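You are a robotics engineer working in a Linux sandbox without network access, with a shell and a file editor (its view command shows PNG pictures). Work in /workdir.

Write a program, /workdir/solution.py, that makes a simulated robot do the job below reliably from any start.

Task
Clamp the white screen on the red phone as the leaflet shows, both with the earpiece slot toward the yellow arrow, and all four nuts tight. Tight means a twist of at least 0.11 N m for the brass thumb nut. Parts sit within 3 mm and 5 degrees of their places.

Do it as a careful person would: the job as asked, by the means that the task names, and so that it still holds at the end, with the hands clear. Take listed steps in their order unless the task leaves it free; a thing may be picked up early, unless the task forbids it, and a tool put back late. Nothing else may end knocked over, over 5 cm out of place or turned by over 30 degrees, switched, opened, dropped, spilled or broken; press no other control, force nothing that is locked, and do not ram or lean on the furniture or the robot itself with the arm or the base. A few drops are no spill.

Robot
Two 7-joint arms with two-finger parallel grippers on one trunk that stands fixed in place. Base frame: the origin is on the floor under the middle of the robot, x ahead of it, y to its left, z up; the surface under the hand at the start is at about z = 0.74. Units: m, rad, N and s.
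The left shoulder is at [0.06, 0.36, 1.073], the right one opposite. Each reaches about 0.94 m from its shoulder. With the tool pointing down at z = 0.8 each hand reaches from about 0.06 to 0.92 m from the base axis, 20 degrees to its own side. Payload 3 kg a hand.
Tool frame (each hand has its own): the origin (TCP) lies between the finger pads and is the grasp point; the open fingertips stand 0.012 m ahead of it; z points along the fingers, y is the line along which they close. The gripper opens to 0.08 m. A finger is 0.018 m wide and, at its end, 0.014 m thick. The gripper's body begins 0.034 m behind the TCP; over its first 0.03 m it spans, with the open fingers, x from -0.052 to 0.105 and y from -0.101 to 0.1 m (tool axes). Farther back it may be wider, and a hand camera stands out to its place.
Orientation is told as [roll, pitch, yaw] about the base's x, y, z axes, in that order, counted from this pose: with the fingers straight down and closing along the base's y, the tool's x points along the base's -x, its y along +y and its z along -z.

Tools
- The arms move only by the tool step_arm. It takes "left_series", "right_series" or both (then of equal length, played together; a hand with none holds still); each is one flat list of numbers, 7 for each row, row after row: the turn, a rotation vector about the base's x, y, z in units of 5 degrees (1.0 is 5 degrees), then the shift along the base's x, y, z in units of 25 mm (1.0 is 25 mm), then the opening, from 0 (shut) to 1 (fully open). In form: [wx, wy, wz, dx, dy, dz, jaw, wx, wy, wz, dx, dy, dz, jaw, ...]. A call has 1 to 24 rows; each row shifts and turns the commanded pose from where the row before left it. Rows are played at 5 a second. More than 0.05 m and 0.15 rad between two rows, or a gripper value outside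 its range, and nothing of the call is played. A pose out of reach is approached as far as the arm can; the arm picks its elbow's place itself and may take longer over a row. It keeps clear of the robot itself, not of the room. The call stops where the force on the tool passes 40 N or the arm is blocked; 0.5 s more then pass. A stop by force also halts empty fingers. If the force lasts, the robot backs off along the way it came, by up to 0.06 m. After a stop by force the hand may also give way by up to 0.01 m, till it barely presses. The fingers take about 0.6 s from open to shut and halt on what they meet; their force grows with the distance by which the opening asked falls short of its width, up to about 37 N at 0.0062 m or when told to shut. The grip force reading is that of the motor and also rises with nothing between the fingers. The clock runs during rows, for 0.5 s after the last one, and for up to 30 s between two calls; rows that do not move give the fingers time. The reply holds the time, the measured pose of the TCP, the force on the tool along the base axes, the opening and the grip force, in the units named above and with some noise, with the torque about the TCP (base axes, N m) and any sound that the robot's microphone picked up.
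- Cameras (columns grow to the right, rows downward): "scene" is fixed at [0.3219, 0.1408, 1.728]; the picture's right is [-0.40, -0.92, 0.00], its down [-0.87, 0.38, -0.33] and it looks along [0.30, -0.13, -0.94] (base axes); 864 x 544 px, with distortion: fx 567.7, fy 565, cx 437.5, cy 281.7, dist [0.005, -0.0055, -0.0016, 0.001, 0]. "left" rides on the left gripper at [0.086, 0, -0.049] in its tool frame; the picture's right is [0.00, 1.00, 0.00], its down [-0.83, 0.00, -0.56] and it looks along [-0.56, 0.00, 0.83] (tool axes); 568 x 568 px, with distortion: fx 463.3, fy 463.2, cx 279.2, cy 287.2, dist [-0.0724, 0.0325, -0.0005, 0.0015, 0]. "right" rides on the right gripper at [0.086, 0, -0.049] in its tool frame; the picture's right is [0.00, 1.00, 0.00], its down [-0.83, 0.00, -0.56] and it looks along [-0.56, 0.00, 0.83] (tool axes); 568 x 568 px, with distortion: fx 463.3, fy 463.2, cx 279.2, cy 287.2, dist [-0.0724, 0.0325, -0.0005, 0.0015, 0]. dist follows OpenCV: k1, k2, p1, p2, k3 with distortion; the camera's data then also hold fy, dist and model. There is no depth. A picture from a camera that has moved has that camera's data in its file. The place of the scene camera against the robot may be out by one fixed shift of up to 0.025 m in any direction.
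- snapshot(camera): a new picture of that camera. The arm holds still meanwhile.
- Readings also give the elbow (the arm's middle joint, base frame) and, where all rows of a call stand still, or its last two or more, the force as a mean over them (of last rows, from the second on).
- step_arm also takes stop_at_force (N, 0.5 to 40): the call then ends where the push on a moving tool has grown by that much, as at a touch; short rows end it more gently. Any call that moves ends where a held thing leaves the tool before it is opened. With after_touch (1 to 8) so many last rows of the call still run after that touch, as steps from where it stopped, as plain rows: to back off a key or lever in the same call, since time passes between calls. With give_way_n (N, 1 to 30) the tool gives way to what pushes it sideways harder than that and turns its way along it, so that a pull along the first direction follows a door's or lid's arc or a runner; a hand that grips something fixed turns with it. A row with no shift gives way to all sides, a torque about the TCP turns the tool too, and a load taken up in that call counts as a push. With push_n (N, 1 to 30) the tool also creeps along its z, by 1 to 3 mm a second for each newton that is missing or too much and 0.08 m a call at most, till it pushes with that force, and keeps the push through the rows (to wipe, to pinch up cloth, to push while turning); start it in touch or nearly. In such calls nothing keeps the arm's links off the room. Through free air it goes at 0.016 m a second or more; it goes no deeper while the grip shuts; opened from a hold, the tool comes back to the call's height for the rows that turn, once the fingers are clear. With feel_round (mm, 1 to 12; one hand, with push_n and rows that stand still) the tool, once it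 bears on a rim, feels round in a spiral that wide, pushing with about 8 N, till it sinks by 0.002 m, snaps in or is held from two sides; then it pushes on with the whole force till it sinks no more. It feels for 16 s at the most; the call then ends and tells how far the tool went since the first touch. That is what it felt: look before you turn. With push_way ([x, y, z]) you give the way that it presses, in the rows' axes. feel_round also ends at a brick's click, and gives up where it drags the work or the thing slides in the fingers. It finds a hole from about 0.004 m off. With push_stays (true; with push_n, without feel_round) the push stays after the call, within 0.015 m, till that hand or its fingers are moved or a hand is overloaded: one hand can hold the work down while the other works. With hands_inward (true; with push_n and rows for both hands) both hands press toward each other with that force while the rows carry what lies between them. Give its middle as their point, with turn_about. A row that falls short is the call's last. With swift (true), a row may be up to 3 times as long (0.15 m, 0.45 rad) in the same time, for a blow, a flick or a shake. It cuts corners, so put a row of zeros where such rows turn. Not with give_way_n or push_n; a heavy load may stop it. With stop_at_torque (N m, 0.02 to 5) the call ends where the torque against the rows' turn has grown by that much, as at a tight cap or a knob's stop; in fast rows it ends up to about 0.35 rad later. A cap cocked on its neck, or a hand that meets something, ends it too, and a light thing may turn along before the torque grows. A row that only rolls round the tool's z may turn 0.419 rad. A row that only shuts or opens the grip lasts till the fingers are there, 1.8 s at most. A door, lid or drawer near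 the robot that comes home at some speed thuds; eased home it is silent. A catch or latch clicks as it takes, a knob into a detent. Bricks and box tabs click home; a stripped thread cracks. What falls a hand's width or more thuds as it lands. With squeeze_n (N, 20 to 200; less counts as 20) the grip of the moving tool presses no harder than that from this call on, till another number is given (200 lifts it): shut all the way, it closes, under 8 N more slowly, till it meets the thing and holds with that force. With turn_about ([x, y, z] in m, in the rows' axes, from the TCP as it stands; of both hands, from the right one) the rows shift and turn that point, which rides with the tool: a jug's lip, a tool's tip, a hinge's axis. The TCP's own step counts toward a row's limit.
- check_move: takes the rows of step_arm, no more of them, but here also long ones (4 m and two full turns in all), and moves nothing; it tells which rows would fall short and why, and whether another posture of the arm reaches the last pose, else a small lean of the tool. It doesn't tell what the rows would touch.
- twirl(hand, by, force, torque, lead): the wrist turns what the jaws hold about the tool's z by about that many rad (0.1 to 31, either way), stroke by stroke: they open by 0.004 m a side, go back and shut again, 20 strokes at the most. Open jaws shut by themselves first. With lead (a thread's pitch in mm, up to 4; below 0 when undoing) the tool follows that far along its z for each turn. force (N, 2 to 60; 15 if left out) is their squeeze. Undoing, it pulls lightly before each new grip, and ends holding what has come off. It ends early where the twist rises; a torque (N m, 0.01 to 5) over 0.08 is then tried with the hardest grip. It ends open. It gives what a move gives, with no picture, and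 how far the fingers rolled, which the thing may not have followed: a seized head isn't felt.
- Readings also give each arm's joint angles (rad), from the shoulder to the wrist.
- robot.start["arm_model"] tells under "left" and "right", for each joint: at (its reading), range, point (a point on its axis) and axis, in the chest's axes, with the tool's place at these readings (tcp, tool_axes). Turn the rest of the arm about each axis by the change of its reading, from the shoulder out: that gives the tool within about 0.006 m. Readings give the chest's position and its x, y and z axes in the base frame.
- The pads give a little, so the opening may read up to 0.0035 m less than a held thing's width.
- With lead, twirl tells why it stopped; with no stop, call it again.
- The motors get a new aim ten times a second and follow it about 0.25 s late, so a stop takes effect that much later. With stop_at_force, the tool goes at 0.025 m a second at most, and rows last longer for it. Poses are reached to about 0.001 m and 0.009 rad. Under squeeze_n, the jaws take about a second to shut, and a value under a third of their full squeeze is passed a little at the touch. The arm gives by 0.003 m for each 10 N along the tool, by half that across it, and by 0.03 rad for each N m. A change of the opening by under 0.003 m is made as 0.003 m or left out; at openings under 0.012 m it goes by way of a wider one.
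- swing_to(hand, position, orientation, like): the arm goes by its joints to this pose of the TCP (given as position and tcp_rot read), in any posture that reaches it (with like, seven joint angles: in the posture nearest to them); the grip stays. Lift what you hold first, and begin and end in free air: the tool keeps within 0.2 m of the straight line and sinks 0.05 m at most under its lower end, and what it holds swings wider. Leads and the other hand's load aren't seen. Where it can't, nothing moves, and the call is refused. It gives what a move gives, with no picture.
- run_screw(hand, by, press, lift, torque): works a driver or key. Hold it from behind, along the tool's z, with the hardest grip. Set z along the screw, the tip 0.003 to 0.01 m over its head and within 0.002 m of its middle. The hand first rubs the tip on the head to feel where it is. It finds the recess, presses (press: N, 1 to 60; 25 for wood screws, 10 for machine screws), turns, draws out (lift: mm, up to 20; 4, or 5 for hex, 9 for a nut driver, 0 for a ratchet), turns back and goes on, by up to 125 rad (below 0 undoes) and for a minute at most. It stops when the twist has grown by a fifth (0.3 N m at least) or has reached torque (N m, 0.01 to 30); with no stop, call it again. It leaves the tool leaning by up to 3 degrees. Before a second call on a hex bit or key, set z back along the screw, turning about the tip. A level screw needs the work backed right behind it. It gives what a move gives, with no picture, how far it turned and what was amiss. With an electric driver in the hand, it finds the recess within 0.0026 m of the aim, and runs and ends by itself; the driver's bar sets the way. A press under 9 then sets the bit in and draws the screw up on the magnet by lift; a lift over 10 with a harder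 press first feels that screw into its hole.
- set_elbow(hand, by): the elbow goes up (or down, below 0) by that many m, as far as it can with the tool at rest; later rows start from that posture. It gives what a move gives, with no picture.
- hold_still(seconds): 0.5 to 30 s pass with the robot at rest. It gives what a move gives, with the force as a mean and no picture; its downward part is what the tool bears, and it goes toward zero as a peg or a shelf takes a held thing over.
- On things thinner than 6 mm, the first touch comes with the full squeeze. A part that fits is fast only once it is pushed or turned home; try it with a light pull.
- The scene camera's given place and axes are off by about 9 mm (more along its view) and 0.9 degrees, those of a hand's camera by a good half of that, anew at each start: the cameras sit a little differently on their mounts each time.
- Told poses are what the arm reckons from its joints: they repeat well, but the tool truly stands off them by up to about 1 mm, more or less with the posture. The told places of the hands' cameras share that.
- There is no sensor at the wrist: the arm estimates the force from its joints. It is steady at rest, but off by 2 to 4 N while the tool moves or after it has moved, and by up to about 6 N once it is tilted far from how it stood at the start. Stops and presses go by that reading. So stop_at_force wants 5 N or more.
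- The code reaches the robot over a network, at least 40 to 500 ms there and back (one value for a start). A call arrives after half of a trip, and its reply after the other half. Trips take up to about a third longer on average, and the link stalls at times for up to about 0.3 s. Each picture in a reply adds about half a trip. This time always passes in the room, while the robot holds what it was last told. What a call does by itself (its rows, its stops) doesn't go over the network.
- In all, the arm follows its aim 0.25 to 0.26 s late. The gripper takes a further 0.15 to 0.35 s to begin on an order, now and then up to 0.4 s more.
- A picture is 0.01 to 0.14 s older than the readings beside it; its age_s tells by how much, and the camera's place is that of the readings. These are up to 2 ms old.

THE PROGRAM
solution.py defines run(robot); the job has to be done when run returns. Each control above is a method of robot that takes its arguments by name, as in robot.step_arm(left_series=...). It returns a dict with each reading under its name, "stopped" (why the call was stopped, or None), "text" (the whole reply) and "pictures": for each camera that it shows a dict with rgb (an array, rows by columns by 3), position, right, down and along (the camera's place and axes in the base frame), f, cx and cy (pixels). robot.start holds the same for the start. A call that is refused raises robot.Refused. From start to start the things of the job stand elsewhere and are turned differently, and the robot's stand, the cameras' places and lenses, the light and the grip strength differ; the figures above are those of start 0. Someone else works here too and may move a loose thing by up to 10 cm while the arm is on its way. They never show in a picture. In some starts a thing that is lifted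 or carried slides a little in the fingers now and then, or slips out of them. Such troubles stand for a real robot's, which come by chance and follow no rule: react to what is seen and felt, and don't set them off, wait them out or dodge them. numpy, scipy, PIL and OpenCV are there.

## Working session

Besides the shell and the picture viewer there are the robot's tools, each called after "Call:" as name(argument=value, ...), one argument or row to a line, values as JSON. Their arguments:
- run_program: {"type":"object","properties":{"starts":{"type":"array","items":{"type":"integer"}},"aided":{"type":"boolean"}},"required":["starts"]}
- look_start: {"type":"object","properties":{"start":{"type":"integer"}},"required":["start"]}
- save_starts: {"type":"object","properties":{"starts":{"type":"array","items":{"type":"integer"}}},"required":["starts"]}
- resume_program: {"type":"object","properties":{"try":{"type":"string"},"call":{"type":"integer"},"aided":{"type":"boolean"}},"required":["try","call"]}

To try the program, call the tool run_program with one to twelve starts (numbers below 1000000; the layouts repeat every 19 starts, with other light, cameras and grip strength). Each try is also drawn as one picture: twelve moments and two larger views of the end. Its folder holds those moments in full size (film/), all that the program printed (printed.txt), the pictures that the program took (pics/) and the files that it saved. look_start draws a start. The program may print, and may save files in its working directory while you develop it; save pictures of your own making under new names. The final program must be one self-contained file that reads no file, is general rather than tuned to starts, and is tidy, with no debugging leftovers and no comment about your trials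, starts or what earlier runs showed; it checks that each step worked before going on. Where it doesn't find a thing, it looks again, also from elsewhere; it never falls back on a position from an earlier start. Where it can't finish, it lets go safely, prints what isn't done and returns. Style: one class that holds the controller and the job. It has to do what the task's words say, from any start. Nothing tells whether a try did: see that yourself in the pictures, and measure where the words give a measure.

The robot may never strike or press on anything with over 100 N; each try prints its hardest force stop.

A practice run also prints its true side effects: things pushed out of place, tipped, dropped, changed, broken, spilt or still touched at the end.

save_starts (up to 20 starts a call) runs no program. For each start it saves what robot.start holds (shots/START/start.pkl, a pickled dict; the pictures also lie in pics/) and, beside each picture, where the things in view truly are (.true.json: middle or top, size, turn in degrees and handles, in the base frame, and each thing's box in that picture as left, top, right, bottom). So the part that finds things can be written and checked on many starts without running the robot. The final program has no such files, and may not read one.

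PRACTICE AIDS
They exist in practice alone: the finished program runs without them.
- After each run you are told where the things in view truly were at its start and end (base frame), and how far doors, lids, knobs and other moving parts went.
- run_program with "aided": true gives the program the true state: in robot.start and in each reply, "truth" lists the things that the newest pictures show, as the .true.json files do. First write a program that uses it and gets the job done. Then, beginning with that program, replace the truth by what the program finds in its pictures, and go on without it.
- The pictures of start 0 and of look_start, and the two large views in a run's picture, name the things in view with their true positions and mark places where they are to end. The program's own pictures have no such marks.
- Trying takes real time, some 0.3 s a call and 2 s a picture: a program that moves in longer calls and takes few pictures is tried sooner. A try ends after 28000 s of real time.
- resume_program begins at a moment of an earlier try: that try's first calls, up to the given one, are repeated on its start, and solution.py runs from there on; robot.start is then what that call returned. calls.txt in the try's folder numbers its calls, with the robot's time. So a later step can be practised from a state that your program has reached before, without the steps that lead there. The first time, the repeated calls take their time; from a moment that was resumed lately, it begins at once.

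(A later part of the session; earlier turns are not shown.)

Call:
run_program(
  starts=[319,320,321,323,328,329,330],
)

```text
start 319: the program ran to its end; ended at 1670 s after 444 calls; force stops 0; side effects: none; picture: runs/039_start319/film.png
truly, at the start (base frame, m): green rubber pad middle [0.659, 0.255, 0.756], turned -90.0 degrees; red phone body middle [0.559, -0.155, 0.758], turned -90.0 degrees; white phone screen middle [0.559, 0.255, 0.756], turned -90.0 degrees; orange rubber pad middle [0.659, -0.155, 0.756], turned -90.0 degrees; aluminium pressure plate middle [0.759, 0.255, 0.758], turned -90.0 degrees; black clamp bar middle [0.784, -0.236, 0.75], turned 85.0 degrees; black clamp bar middle [0.761, -0.185, 0.75], turned -90.0 degrees; brass thumb nut middle [0.762, 0.116, 0.753], turned -9.0 degrees; brass thumb nut middle [0.554, 0.078, 0.753], turned 90.0 degrees; brass thumb nut middle [0.51, 0.008, 0.753], turned -105.0 degrees; brass thumb nut middle [0.554, -0.034, 0.753], turned 90.0 degrees; blue screen clamp middle [0.669, 0.05, 0.777], turned -90.0 degrees; black barrel plug middle [0.458, -0.454, 0.745], turned -90.0 degrees; grey work board middle [0.759, 0.05, 0.747], turned -90.0 degrees; black barrel plug middle [0.458, -0.506, 0.745], turned -90.0 degrees; leaflet middle [0.918, 0.05, 0.879], turned -90.0 degrees
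truly, at the end (base frame, m): green rubber pad middle [0.668, 0.051, 0.762], turned -90.0 degrees; red phone body middle [0.668, 0.05, 0.769], turned -90.0 degrees; orange rubber pad middle [0.668, 0.051, 0.777], turned -90.0 degrees; aluminium pressure plate middle [0.669, 0.051, 0.784], turned -90.0 degrees; black clamp bar middle [0.669, 0.015, 0.792], turned 90.0 degrees; black clamp bar middle [0.669, 0.086, 0.792], turned -90.0 degrees; brass thumb nut middle [0.71, 0.087, 0.804], turned -33.0 degrees; brass thumb nut middle [0.626, 0.015, 0.804], turned 72.0 degrees; brass thumb nut middle [0.71, 0.015, 0.804], turned -169.0 degrees; brass thumb nut middle [0.626, 0.087, 0.804], turned 66.0 degrees; blue wide plug middle [0.458, -0.622, 0.744], turned -90.0 degrees; blue slim plug middle [0.457, -0.57, 0.744], turned -90.0 degrees; blue lead middle [0.353, -0.596, 0.742]; red slim plug middle [0.457, -0.686, 0.744], turned -90.0 degrees; black barrel plug middle [0.458, -0.506, 0.745], turned -90.0 degrees; red lead middle [0.352, -0.712, 0.742]
done: finding the clamp and the parts
done: freeing the nuts
done: fitting the green pad
done: fitting the phone
done: fitting the screen
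done: fitting the orange pad
done: fitting the plate
done: fitting the bars
done: fitting the nuts
done: tightening the nuts

start 320: the program ran to its end; ended at 1694 s after 462 calls; force stops 0; side effects: none; picture: runs/039_start320/film.png
truly, at the start (base frame, m): green rubber pad middle [0.659, 0.255, 0.756], turned -90.0 degrees; red phone body middle [0.559, -0.155, 0.758], turned -90.0 degrees; white phone screen middle [0.559, 0.255, 0.756], turned -90.0 degrees; orange rubber pad middle [0.659, -0.155, 0.756], turned -90.0 degrees; aluminium pressure plate middle [0.759, 0.255, 0.758], turned -90.0 degrees; black clamp bar middle [0.761, -0.125, 0.75], turned -90.0 degrees; black clamp bar middle [0.634, -0.266, 0.75], turned 94.0 degrees; brass thumb nut middle [0.554, 0.134, 0.753], turned 90.0 degrees; brass thumb nut middle [0.57, 0.073, 0.753], turned -2.0 degrees; brass thumb nut middle [0.511, 0.008, 0.753], turned -30.0 degrees; brass thumb nut middle [0.787, 0.088, 0.753], turned -28.0 degrees; blue screen clamp middle [0.669, 0.05, 0.777], turned -90.0 degrees; grey work board middle [0.759, 0.05, 0.747], turned -90.0 degrees
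truly, at the end (base frame, m): green rubber pad middle [0.668, 0.05, 0.762], turned -90.0 degrees; red phone body middle [0.668, 0.049, 0.769], turned -90.0 degrees; orange rubber pad middle [0.668, 0.049, 0.777], turned -90.0 degrees; aluminium pressure plate middle [0.668, 0.05, 0.784], turned -90.0 degrees; black clamp bar middle [0.668, 0.013, 0.792], turned -90.0 degrees; black clamp bar middle [0.668, 0.086, 0.792], turned 90.0 degrees; brass thumb nut middle [0.626, 0.014, 0.804], turned -36.0 degrees; brass thumb nut middle [0.71, 0.086, 0.804], turned 11.0 degrees; brass thumb nut middle [0.71, 0.014, 0.804], turned -108.0 degrees; brass thumb nut middle [0.626, 0.086, 0.804], turned 159.0 degrees; blue wide plug middle [0.458, -0.622, 0.744], turned -90.0 degrees; blue slim plug middle [0.457, -0.57, 0.744], turned -90.0 degrees; blue lead middle [0.353, -0.596, 0.742]; red slim plug middle [0.457, -0.686, 0.744], turned -90.0 degrees; black barrel plug middle [0.458, -0.506, 0.745], turned -90.0 degrees; red lead middle [0.352, -0.712, 0.742]
done: finding the clamp and the parts
done: freeing the nuts
done: fitting the green pad
done: fitting the phone
done: fitting the screen
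done: fitting the orange pad
done: fitting the plate
the bar slipped out
done: fitting the bars
done: fitting the nuts
done: tightening the nuts

start 321: the program ran to its end; ended at 1777 s after 447 calls; force stops 0; side effects: none; picture: runs/039_start321/film.png
truly, at the start (base frame, m): green rubber pad middle [0.659, 0.255, 0.756], turned -90.0 degrees; red phone body middle [0.559, -0.155, 0.758], turned -90.0 degrees; white phone screen middle [0.559, 0.255, 0.756], turned -90.0 degrees; orange rubber pad middle [0.659, -0.155, 0.756], turned -90.0 degrees; aluminium pressure plate middle [0.759, 0.255, 0.758], turned -90.0 degrees; black clamp bar middle [0.737, -0.147, 0.75], turned -161.0 degrees; black clamp bar middle [0.8, -0.231, 0.75], turned 18.0 degrees; brass thumb nut middle [0.552, 0.053, 0.753], turned -33.0 degrees; brass thumb nut middle [0.475, 0.05, 0.747], turned 56.0 degrees; brass thumb nut middle [0.778, 0.038, 0.753], turned 1.0 degrees; brass thumb nut middle [0.639, -0.255, 0.753], turned 42.0 degrees; blue screen clamp middle [0.669, 0.05, 0.777], turned -90.0 degrees; grey work board middle [0.759, 0.05, 0.747], turned -90.0 degrees; black barrel plug middle [0.458, -0.454, 0.745], turned -90.0 degrees; leaflet middle [0.918, 0.05, 0.879], turned -90.0 degrees
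truly, at the end (base frame, m): green rubber pad middle [0.669, 0.051, 0.762], turned -89.0 degrees; red phone body middle [0.669, 0.05, 0.769], turned -89.0 degrees; orange rubber pad middle [0.669, 0.05, 0.777], turned -90.0 degrees; aluminium pressure plate middle [0.669, 0.051, 0.784], turned -90.0 degrees; black clamp bar middle [0.669, 0.014, 0.792], turned -89.0 degrees; black clamp bar middle [0.669, 0.086, 0.792], turned 90.0 degrees; brass thumb nut middle [0.627, 0.014, 0.804], turned -80.0 degrees; brass thumb nut middle [0.711, 0.015, 0.804], turned 12.0 degrees; brass thumb nut middle [0.71, 0.087, 0.804], turned -18.0 degrees; brass thumb nut middle [0.626, 0.086, 0.804], turned -34.0 degrees; blue wide plug middle [0.458, -0.622, 0.744], turned -90.0 degrees; blue slim plug middle [0.457, -0.57, 0.744], turned -90.0 degrees; blue lead middle [0.353, -0.596, 0.742]; red slim plug middle [0.457, -0.686, 0.744], turned -90.0 degrees; black barrel plug middle [0.458, -0.506, 0.745], turned -90.0 degrees; red lead middle [0.352, -0.712, 0.742]
done: finding the clamp and the parts
done: freeing the nuts
done: fitting the green pad
done: fitting the phone
done: fitting the screen
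done: fitting the orange pad
done: fitting the plate
done: fitting the bars
done: fitting the nuts
done: tightening the nuts

start 323: the program ran to its end; ended at 1717 s after 465 calls; force stops 0; side effects: none; picture: runs/039_start323/film.png
truly, at the start (base frame, m): green rubber pad middle [0.659, 0.205, 0.756], turned -90.0 degrees; red phone body middle [0.559, -0.205, 0.758], turned -90.0 degrees; white phone screen middle [0.559, 0.205, 0.756], turned -90.0 degrees; orange rubber pad middle [0.659, -0.205, 0.756], turned -90.0 degrees; aluminium pressure plate middle [0.759, 0.205, 0.758], turned -90.0 degrees; black clamp bar middle [0.761, -0.175, 0.75], turned -90.0 degrees; black clamp bar middle [0.753, -0.326, 0.75], turned -38.0 degrees; brass thumb nut middle [0.571, 0.083, 0.753], turned 161.0 degrees; brass thumb nut middle [0.568, 0.01, 0.753], turned -2.0 degrees; brass thumb nut middle [0.522, -0.012, 0.753], turned 63.0 degrees; brass thumb nut middle [0.763, -0.123, 0.753], turned -165.0 degrees; blue screen clamp middle [0.669, 0.0, 0.777], turned -90.0 degrees; grey work board middle [0.759, 0.0, 0.747], turned -90.0 degrees; black barrel plug middle [0.458, -0.556, 0.745], turned -90.0 degrees; black lead middle [0.352, -0.53, 0.742]
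truly, at the end (base frame, m): green rubber pad middle [0.669, -0.001, 0.762], turned -90.0 degrees; red phone body middle [0.669, 0.0, 0.769], turned -90.0 degrees; orange rubber pad middle [0.669, -0.001, 0.777], turned -90.0 degrees; aluminium pressure plate middle [0.67, 0.0, 0.784], turned -90.0 degrees; black clamp bar middle [0.668, -0.037, 0.792], turned -90.0 degrees; black clamp bar middle [0.668, 0.036, 0.792], turned -90.0 degrees; brass thumb nut middle [0.627, -0.037, 0.804], turned 144.0 degrees; brass thumb nut middle [0.711, 0.036, 0.804], turned 7.0 degrees; brass thumb nut middle [0.627, 0.035, 0.804], turned 10.0 degrees; brass thumb nut middle [0.711, -0.036, 0.804], turned -172.0 degrees; blue slim plug middle [0.457, -0.62, 0.744], turned -90.0 degrees; black barrel plug middle [0.458, -0.556, 0.745], turned -90.0 degrees; blue wide plug middle [0.458, -0.672, 0.744], turned -90.0 degrees; blue lead middle [0.352, -0.646, 0.742]; black barrel plug middle [0.458, -0.504, 0.745], turned -90.0 degrees; black lead middle [0.352, -0.53, 0.742]
done: finding the clamp and the parts
done: freeing the nuts
done: fitting the green pad
done: fitting the phone
done: fitting the screen
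done: fitting the orange pad
done: fitting the plate
done: fitting the bars
done: fitting the nuts
done: tightening the nuts

start 328: the program ran to its end; ended at 2159 s after 673 calls; force stops 0; side effects: none; picture: runs/039_start328/film.png
truly, at the start (base frame, m): green rubber pad middle [0.709, 0.205, 0.756], turned -90.0 degrees; red phone body middle [0.609, -0.205, 0.758], turned -90.0 degrees; white phone screen middle [0.609, 0.205, 0.756], turned -90.0 degrees; orange rubber pad middle [0.709, -0.205, 0.756], turned -90.0 degrees; aluminium pressure plate middle [0.809, 0.205, 0.758], turned -90.0 degrees; black clamp bar middle [0.898, -0.282, 0.75], turned -169.0 degrees; black clamp bar middle [0.78, -0.31, 0.75], turned -98.0 degrees; brass thumb nut middle [0.632, 0.084, 0.753], turned 110.0 degrees; brass thumb nut middle [0.604, 0.028, 0.753], turned 90.0 degrees; brass thumb nut middle [0.528, 0.001, 0.747], turned 81.0 degrees; brass thumb nut middle [0.823, -0.248, 0.753], turned 95.0 degrees; blue screen clamp middle [0.719, 0.0, 0.777], turned -90.0 degrees; black lead middle [0.402, -0.53, 0.742]; grey work board middle [0.809, 0.0, 0.747], turned -90.0 degrees
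truly, at the end (base frame, m): green rubber pad middle [0.717, 0.0, 0.762], turned -90.0 degrees; red phone body middle [0.718, 0.0, 0.769], turned -90.0 degrees; white phone screen middle [0.718, 0.001, 0.773], turned -89.0 degrees; orange rubber pad middle [0.718, -0.001, 0.777], turned -90.0 degrees; aluminium pressure plate middle [0.718, 0.001, 0.784], turned -90.0 degrees; black clamp bar middle [0.718, -0.037, 0.792], turned 90.0 degrees; black clamp bar middle [0.718, 0.035, 0.792], turned -90.0 degrees; brass thumb nut middle [0.676, -0.036, 0.804], turned 100.0 degrees; brass thumb nut middle [0.76, 0.036, 0.804], turned 81.0 degrees; brass thumb nut middle [0.76, -0.036, 0.804], turned 54.0 degrees; brass thumb nut middle [0.676, 0.036, 0.804], turned 22.0 degrees; blue lead middle [0.402, -0.646, 0.742]; black lead middle [0.402, -0.53, 0.742]; blue slim plug middle [0.507, -0.62, 0.744], turned -90.0 degrees; black barrel plug middle [0.508, -0.556, 0.745], turned -90.0 degrees; blue wide plug middle [0.508, -0.672, 0.744], turned -90.0 degrees
done: finding the clamp and the parts
done: freeing the nuts
the green pad does not go into its seat
the green pad slipped out
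done: fitting the green pad
done: fitting the phone
done: fitting the screen
done: fitting the orange pad
the plate slipped out
done: fitting the plate
the fingers did not close on the bar
the bar slipped out
done: fitting the bars
done: fitting the nuts
done: tightening the nuts

start 329: the program ran to its end; ended at 1640 s after 447 calls; force stops 0; side effects: none; picture: runs/039_start329/film.png
truly, at the start (base frame, m): green rubber pad middle [0.659, 0.255, 0.756], turned -90.0 degrees; red phone body middle [0.559, -0.155, 0.758], turned -90.0 degrees; white phone screen middle [0.559, 0.255, 0.756], turned -90.0 degrees; orange rubber pad middle [0.659, -0.155, 0.756], turned -90.0 degrees; aluminium pressure plate middle [0.759, 0.255, 0.758], turned -90.0 degrees; black clamp bar middle [0.77, -0.254, 0.75], turned -104.0 degrees; black clamp bar middle [0.761, -0.185, 0.75], turned -90.0 degrees; brass thumb nut middle [0.5, 0.032, 0.753], turned 85.0 degrees; brass thumb nut middle [0.779, 0.145, 0.753], turned -165.0 degrees; brass thumb nut middle [0.781, 0.064, 0.753], turned 142.0 degrees; brass thumb nut middle [0.743, -0.074, 0.753], turned 165.0 degrees; blue screen clamp middle [0.669, 0.05, 0.777], turned -90.0 degrees; grey work board middle [0.759, 0.05, 0.747], turned -90.0 degrees; leaflet middle [0.918, 0.05, 0.879], turned -90.0 degrees
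truly, at the end (base frame, m): green rubber pad middle [0.668, 0.05, 0.762], turned -90.0 degrees; red phone body middle [0.668, 0.05, 0.769], turned -90.0 degrees; orange rubber pad middle [0.669, 0.05, 0.777], turned -90.0 degrees; aluminium pressure plate middle [0.669, 0.051, 0.784], turned -90.0 degrees; black clamp bar middle [0.669, 0.014, 0.792], turned -90.0 degrees; black clamp bar middle [0.668, 0.085, 0.792], turned -89.0 degrees; brass thumb nut middle [0.626, 0.086, 0.804], turned -3.0 degrees; brass thumb nut middle [0.71, 0.086, 0.804], turned -169.0 degrees; brass thumb nut middle [0.626, 0.014, 0.804], turned 103.0 degrees; brass thumb nut middle [0.71, 0.014, 0.804], turned 172.0 degrees; blue wide plug middle [0.458, -0.622, 0.744], turned -90.0 degrees; blue slim plug middle [0.457, -0.57, 0.744], turned -90.0 degrees; blue lead middle [0.352, -0.596, 0.742]; red slim plug middle [0.457, -0.686, 0.744], turned -90.0 degrees; black barrel plug middle [0.458, -0.506, 0.745], turned -90.0 degrees; red lead middle [0.352, -0.712, 0.742]
done: finding the clamp and the parts
done: freeing the nuts
done: fitting the green pad
done: fitting the phone
done: fitting the screen
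done: fitting the orange pad
done: fitting the plate
done: fitting the bars
done: fitting the nuts
done: tightening the nuts

start 330: the program ran to its end; ended at 1746 s after 475 calls; force stops 0; side effects: none; picture: runs/039_start330/film.png
truly, at the start (base frame, m): green rubber pad middle [0.659, 0.205, 0.756], turned -90.0 degrees; red phone body middle [0.559, -0.205, 0.758], turned -90.0 degrees; white phone screen middle [0.559, 0.205, 0.756], turned -90.0 degrees; orange rubber pad middle [0.659, -0.205, 0.756], turned -90.0 degrees; aluminium pressure plate middle [0.759, 0.205, 0.758], turned -90.0 degrees; black clamp bar middle [0.761, -0.175, 0.75], turned -90.0 degrees; black clamp bar middle [0.814, -0.279, 0.75], turned -169.0 degrees; brass thumb nut middle [0.554, 0.084, 0.753], turned 90.0 degrees; brass thumb nut middle [0.781, 0.102, 0.753], turned 116.0 degrees; brass thumb nut middle [0.481, -0.049, 0.747], turned -166.0 degrees; brass thumb nut middle [0.7, -0.297, 0.753], turned -51.0 degrees; blue screen clamp middle [0.669, 0.0, 0.777], turned -90.0 degrees; grey work board middle [0.759, 0.0, 0.747], turned -90.0 degrees; leaflet middle [0.918, 0.0, 0.879], turned -90.0 degrees
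truly, at the end (base frame, m): green rubber pad middle [0.667, 0.0, 0.762], turned -90.0 degrees; red phone body middle [0.668, -0.001, 0.769], turned -90.0 degrees; orange rubber pad middle [0.667, 0.0, 0.777], turned -89.0 degrees; aluminium pressure plate middle [0.668, 0.0, 0.784], turned -90.0 degrees; black clamp bar middle [0.666, 0.035, 0.792], turned -90.0 degrees; black clamp bar middle [0.667, -0.037, 0.792], turned 90.0 degrees; brass thumb nut middle [0.625, -0.036, 0.804], turned -37.0 degrees; brass thumb nut middle [0.709, 0.036, 0.804], turned 102.0 degrees; brass thumb nut middle [0.709, -0.036, 0.804], turned 158.0 degrees; brass thumb nut middle [0.625, 0.036, 0.804], turned -116.0 degrees; blue slim plug middle [0.457, -0.62, 0.744], turned -90.0 degrees; black barrel plug middle [0.458, -0.556, 0.745], turned -90.0 degrees; blue wide plug middle [0.458, -0.672, 0.744], turned -90.0 degrees; blue lead middle [0.353, -0.646, 0.742]; black barrel plug middle [0.458, -0.504, 0.745], turned -90.0 degrees; black lead middle [0.352, -0.53, 0.742]
done: finding the clamp and the parts
done: freeing the nuts
done: fitting the green pad
done: fitting the phone
done: fitting the screen
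done: fitting the orange pad
done: fitting the plate
done: fitting the bars
done: fitting the nuts
done: tightening the nuts
```

```bash
cd /workdir && cat dev/t22.py && python3 dev/t22.py 039 && ls -la dev/m1.png
```

```text
# plain runs: top-down crops of the clamp with the phone, and with the screen, on top
import sys,glob,json,re,cv2,numpy as np
CL={**dict.fromkeys((0,4,7,10,11),(.669,0)),**dict.fromkeys((2,6,9,13,14,15,16,17),(.669,.05)),3:(.669,.1),8:(.669,-.05),12:(.669,-.05),5:(.719,0),1:(.769,.15),18:(.769,.1)}
def ortho(p,c,z,hx=.1,hy=.05,cell=.0006):
    d=json.load(open(p[:-4]+'.json')); im=cv2.imread(p)
    a,b=np.meshgrid(np.arange(-hx,hx,cell),np.arange(-hy,hy,cell))
    P=np.stack([c[0]-b,c[1]-a,0*a+z],-1)-d['position']
    x,y,w=(P@np.array(d[k]) for k in ('right','down','along')); w=np.maximum(w,1e-3); x,y=x/w,y/w
    k=d.get('dist',[0]*5); r=x*x+y*y; g=1+r*(k[0]+r*k[1])
    return cv2.remap(im,(d['f']*x*g+d['cx']).astype('f4'),(d.get('fy',d['f'])*y*g+d['cy']).astype('f4'),1),np.linalg.norm(np.array(d['position'][:2])-c)
rows=[]
for f in sorted(glob.glob(f'/workdir/runs/{sys.argv[1]}_*')):
    s=int(f.split('start')[-1]); c=np.array(CL[s%19]); last={}; stage=0
    for p in sorted(glob.glob(f+'/pics/*.png')):
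        if 'scene' in p: continue
        d=json.load(open(p[:-4]+'.json'))
        if np.linalg.norm(np.array(d['position'][:2])-c)>.16 or d['position'][2]<.875: continue
        o,_=ortho(p,c,.774); h,w=o.shape[:2]; m=o[h//2-28:h//2+28,w//2-60:w//2+60].astype('f4')+10
        if (o[h//2-45:h//2+45,w//2-105:w//2+105].sum(2)==0).mean()>.02: continue
        B,G,R=np.moveaxis(m,2,0); green=((G>1.2*R)&(G>1.1*B)).mean(); dark=((m.max(2)<1.6*m.min(2))&(m.max(2)<110)).mean()
        orange=((R>1.3*G)&(G>1.3*B)).mean()
        if green>.8: stage=1
        if stage and orange>.8: break
        if stage and .06<green<.45 and dark>.2: last['phone']=o
        if stage and 'phone' in last and green<.02 and dark>.8: last['screen']=o
    im=np.hstack([last.get(k,np.zeros_like(o)) for k in ('phone','screen')]).copy(); cv2.putText(im,str(s),(3,14),0,.55,(0,0,255),2); rows.append(im)
rows+=[0*rows[0]]*(len(rows)%2)
cv2.imwrite('/workdir/dev/m1.png',np.vstack([np.hstack(rows[i:i+2]) for i in range(0,len(rows),2)]))
-rw-r--r-- 1 agent agent 1032073 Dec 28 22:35 dev/m1.png
```

View /workdir/runs/039_start328/film.png

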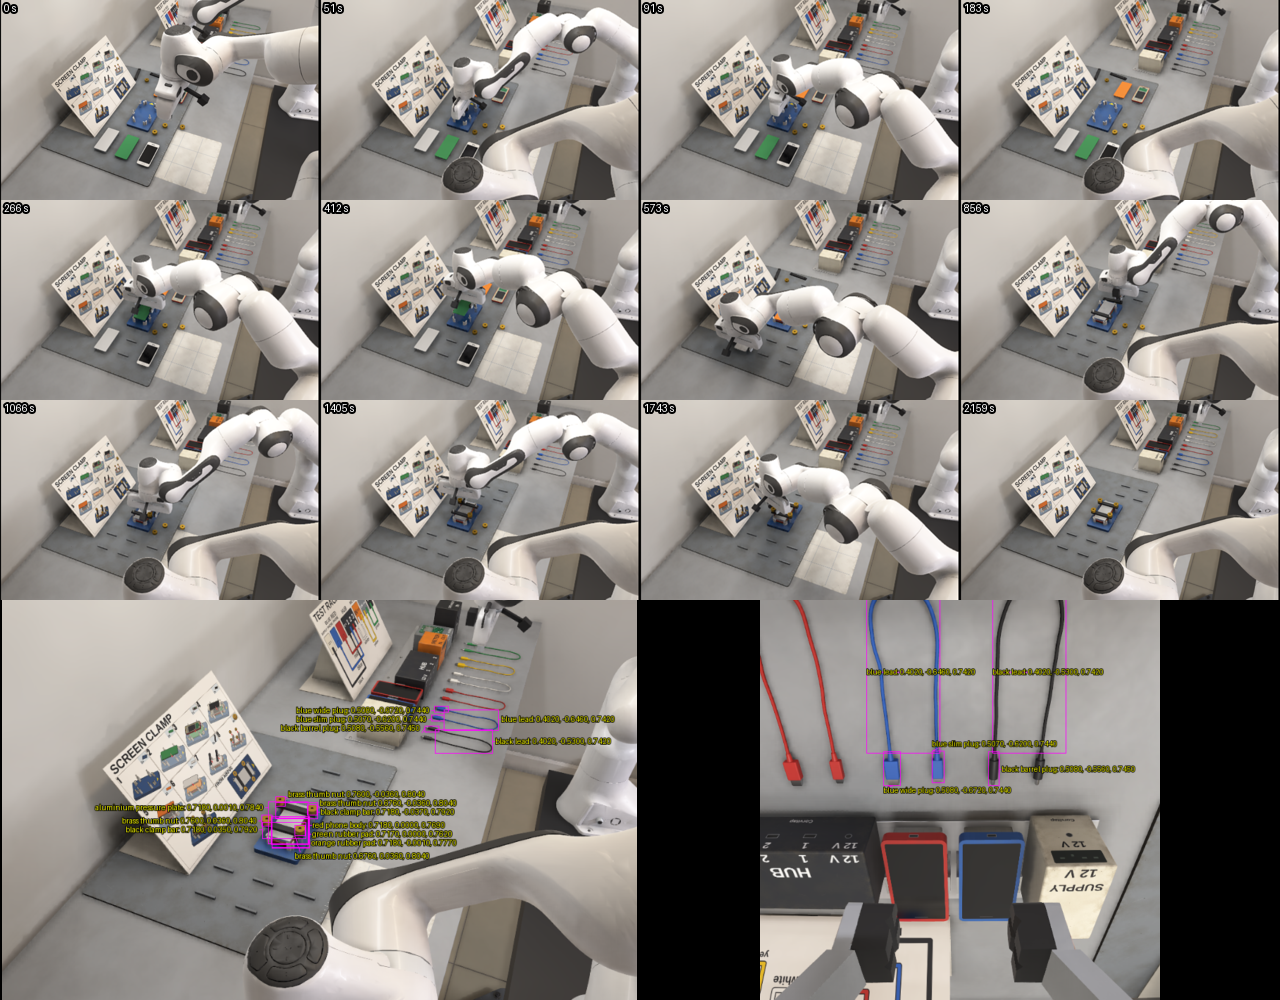

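View /workdir/dev/m1.png

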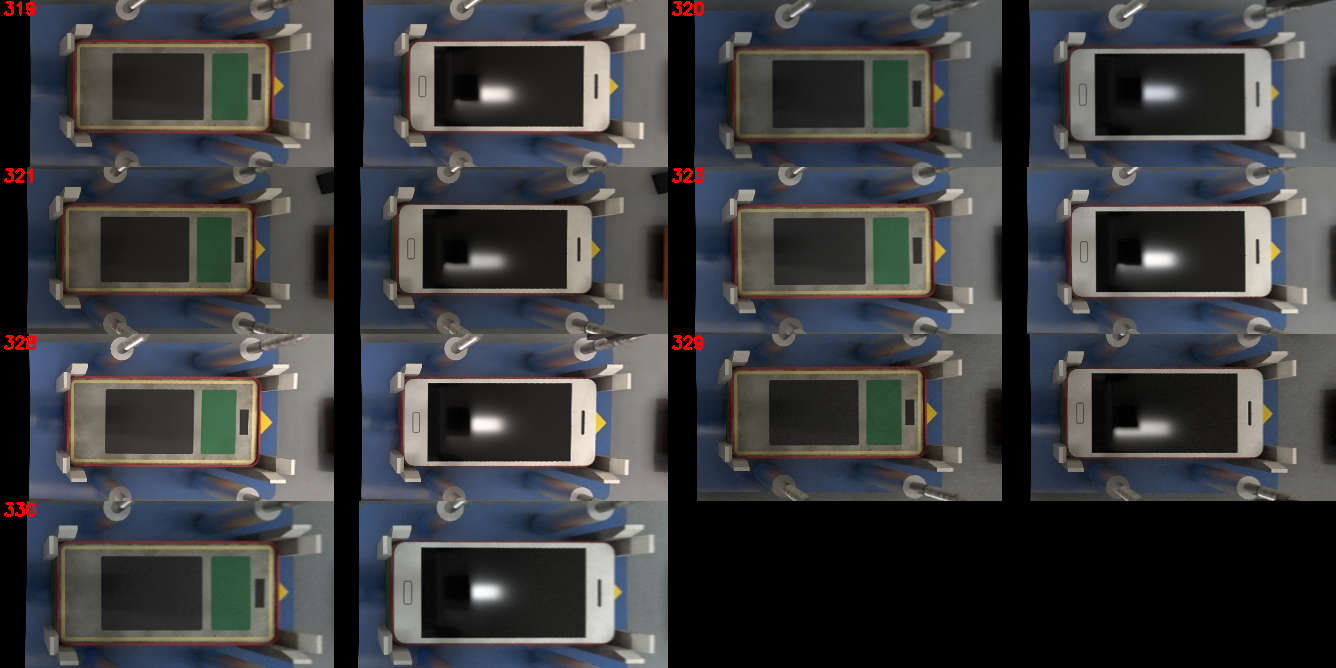

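```bash
cd /workdir && cmp solution.py dev/solution_036.py && cmp solution.py runs/039_start330/solution.py && echo "final file unchanged"; for k in "slipped out" "did not close" "seat"; do echo "$k: $(cat runs/03[69]_*/printed.txt | grep -c "$k") events in $(grep -l "$k" runs/03[69]_*/printed.txt | wc -l) tries"; done; grep -c "done: tightening" runs/03[69]_*/printed.txt | grep -c ":1"; grep -n "def tighten" -A48 solution.py
```

```text
final file unchanged
slipped out: 18 events in 9 tries
did not close: 3 events in 3 tries
seat: 3 events in 3 tries
19
1786:    def tighten(self):
1787-        """Tighten the nuts crosswise, twice round, in case one has eased another. A weak grip gets a lower aim."""
1788-        self.follow_clamp()
1789-        for nut in 2 * sorted((part for part in self.parts if part.kind == "nut"), key=lambda nut: nut.seat):
1790-            if not any(self.attempt(self.twist, nut, torque) for torque in TIGHT):
1791-                raise LookupError(f"nut no. {nut.seat + 1} does not come tight")
1792-
1793-    def run(self):
1794-        steps = [("finding the clamp and the parts", self.survey), ("freeing the nuts", self.free_the_nuts)]
1795-        steps += [(f"fitting the {kind}" + "s" * (count > 1), partial(self.install, kind))
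1796-                  for kind, count in COUNT.items()]
1797-        steps.append(("tightening the nuts", self.tighten))
1798-        try:
1799-            while steps:
1800-                steps[0][1]()
1801-                print("done:", steps.pop(0)[0])
1802-        except Exception as trouble:
1803-            print(f"stopped, since {trouble}; not done: " + ", ".join(name for name, _ in steps))
1804-        self.finish()
1805-
1806-    def finish(self):
1807-        """Leave the hands empty and clear."""
1808-        try:
1809-            if self.held:
1810-                self.recover()
1811-            if self.hand:
1812-                self.park(self.hand)
1813-        except Exception as trouble:
1814-            print(f"not done: clearing the hands, since {trouble}")
1815-
1816-
1817-def run(robot):
1818-    ScreenClampJob(robot).run()
```

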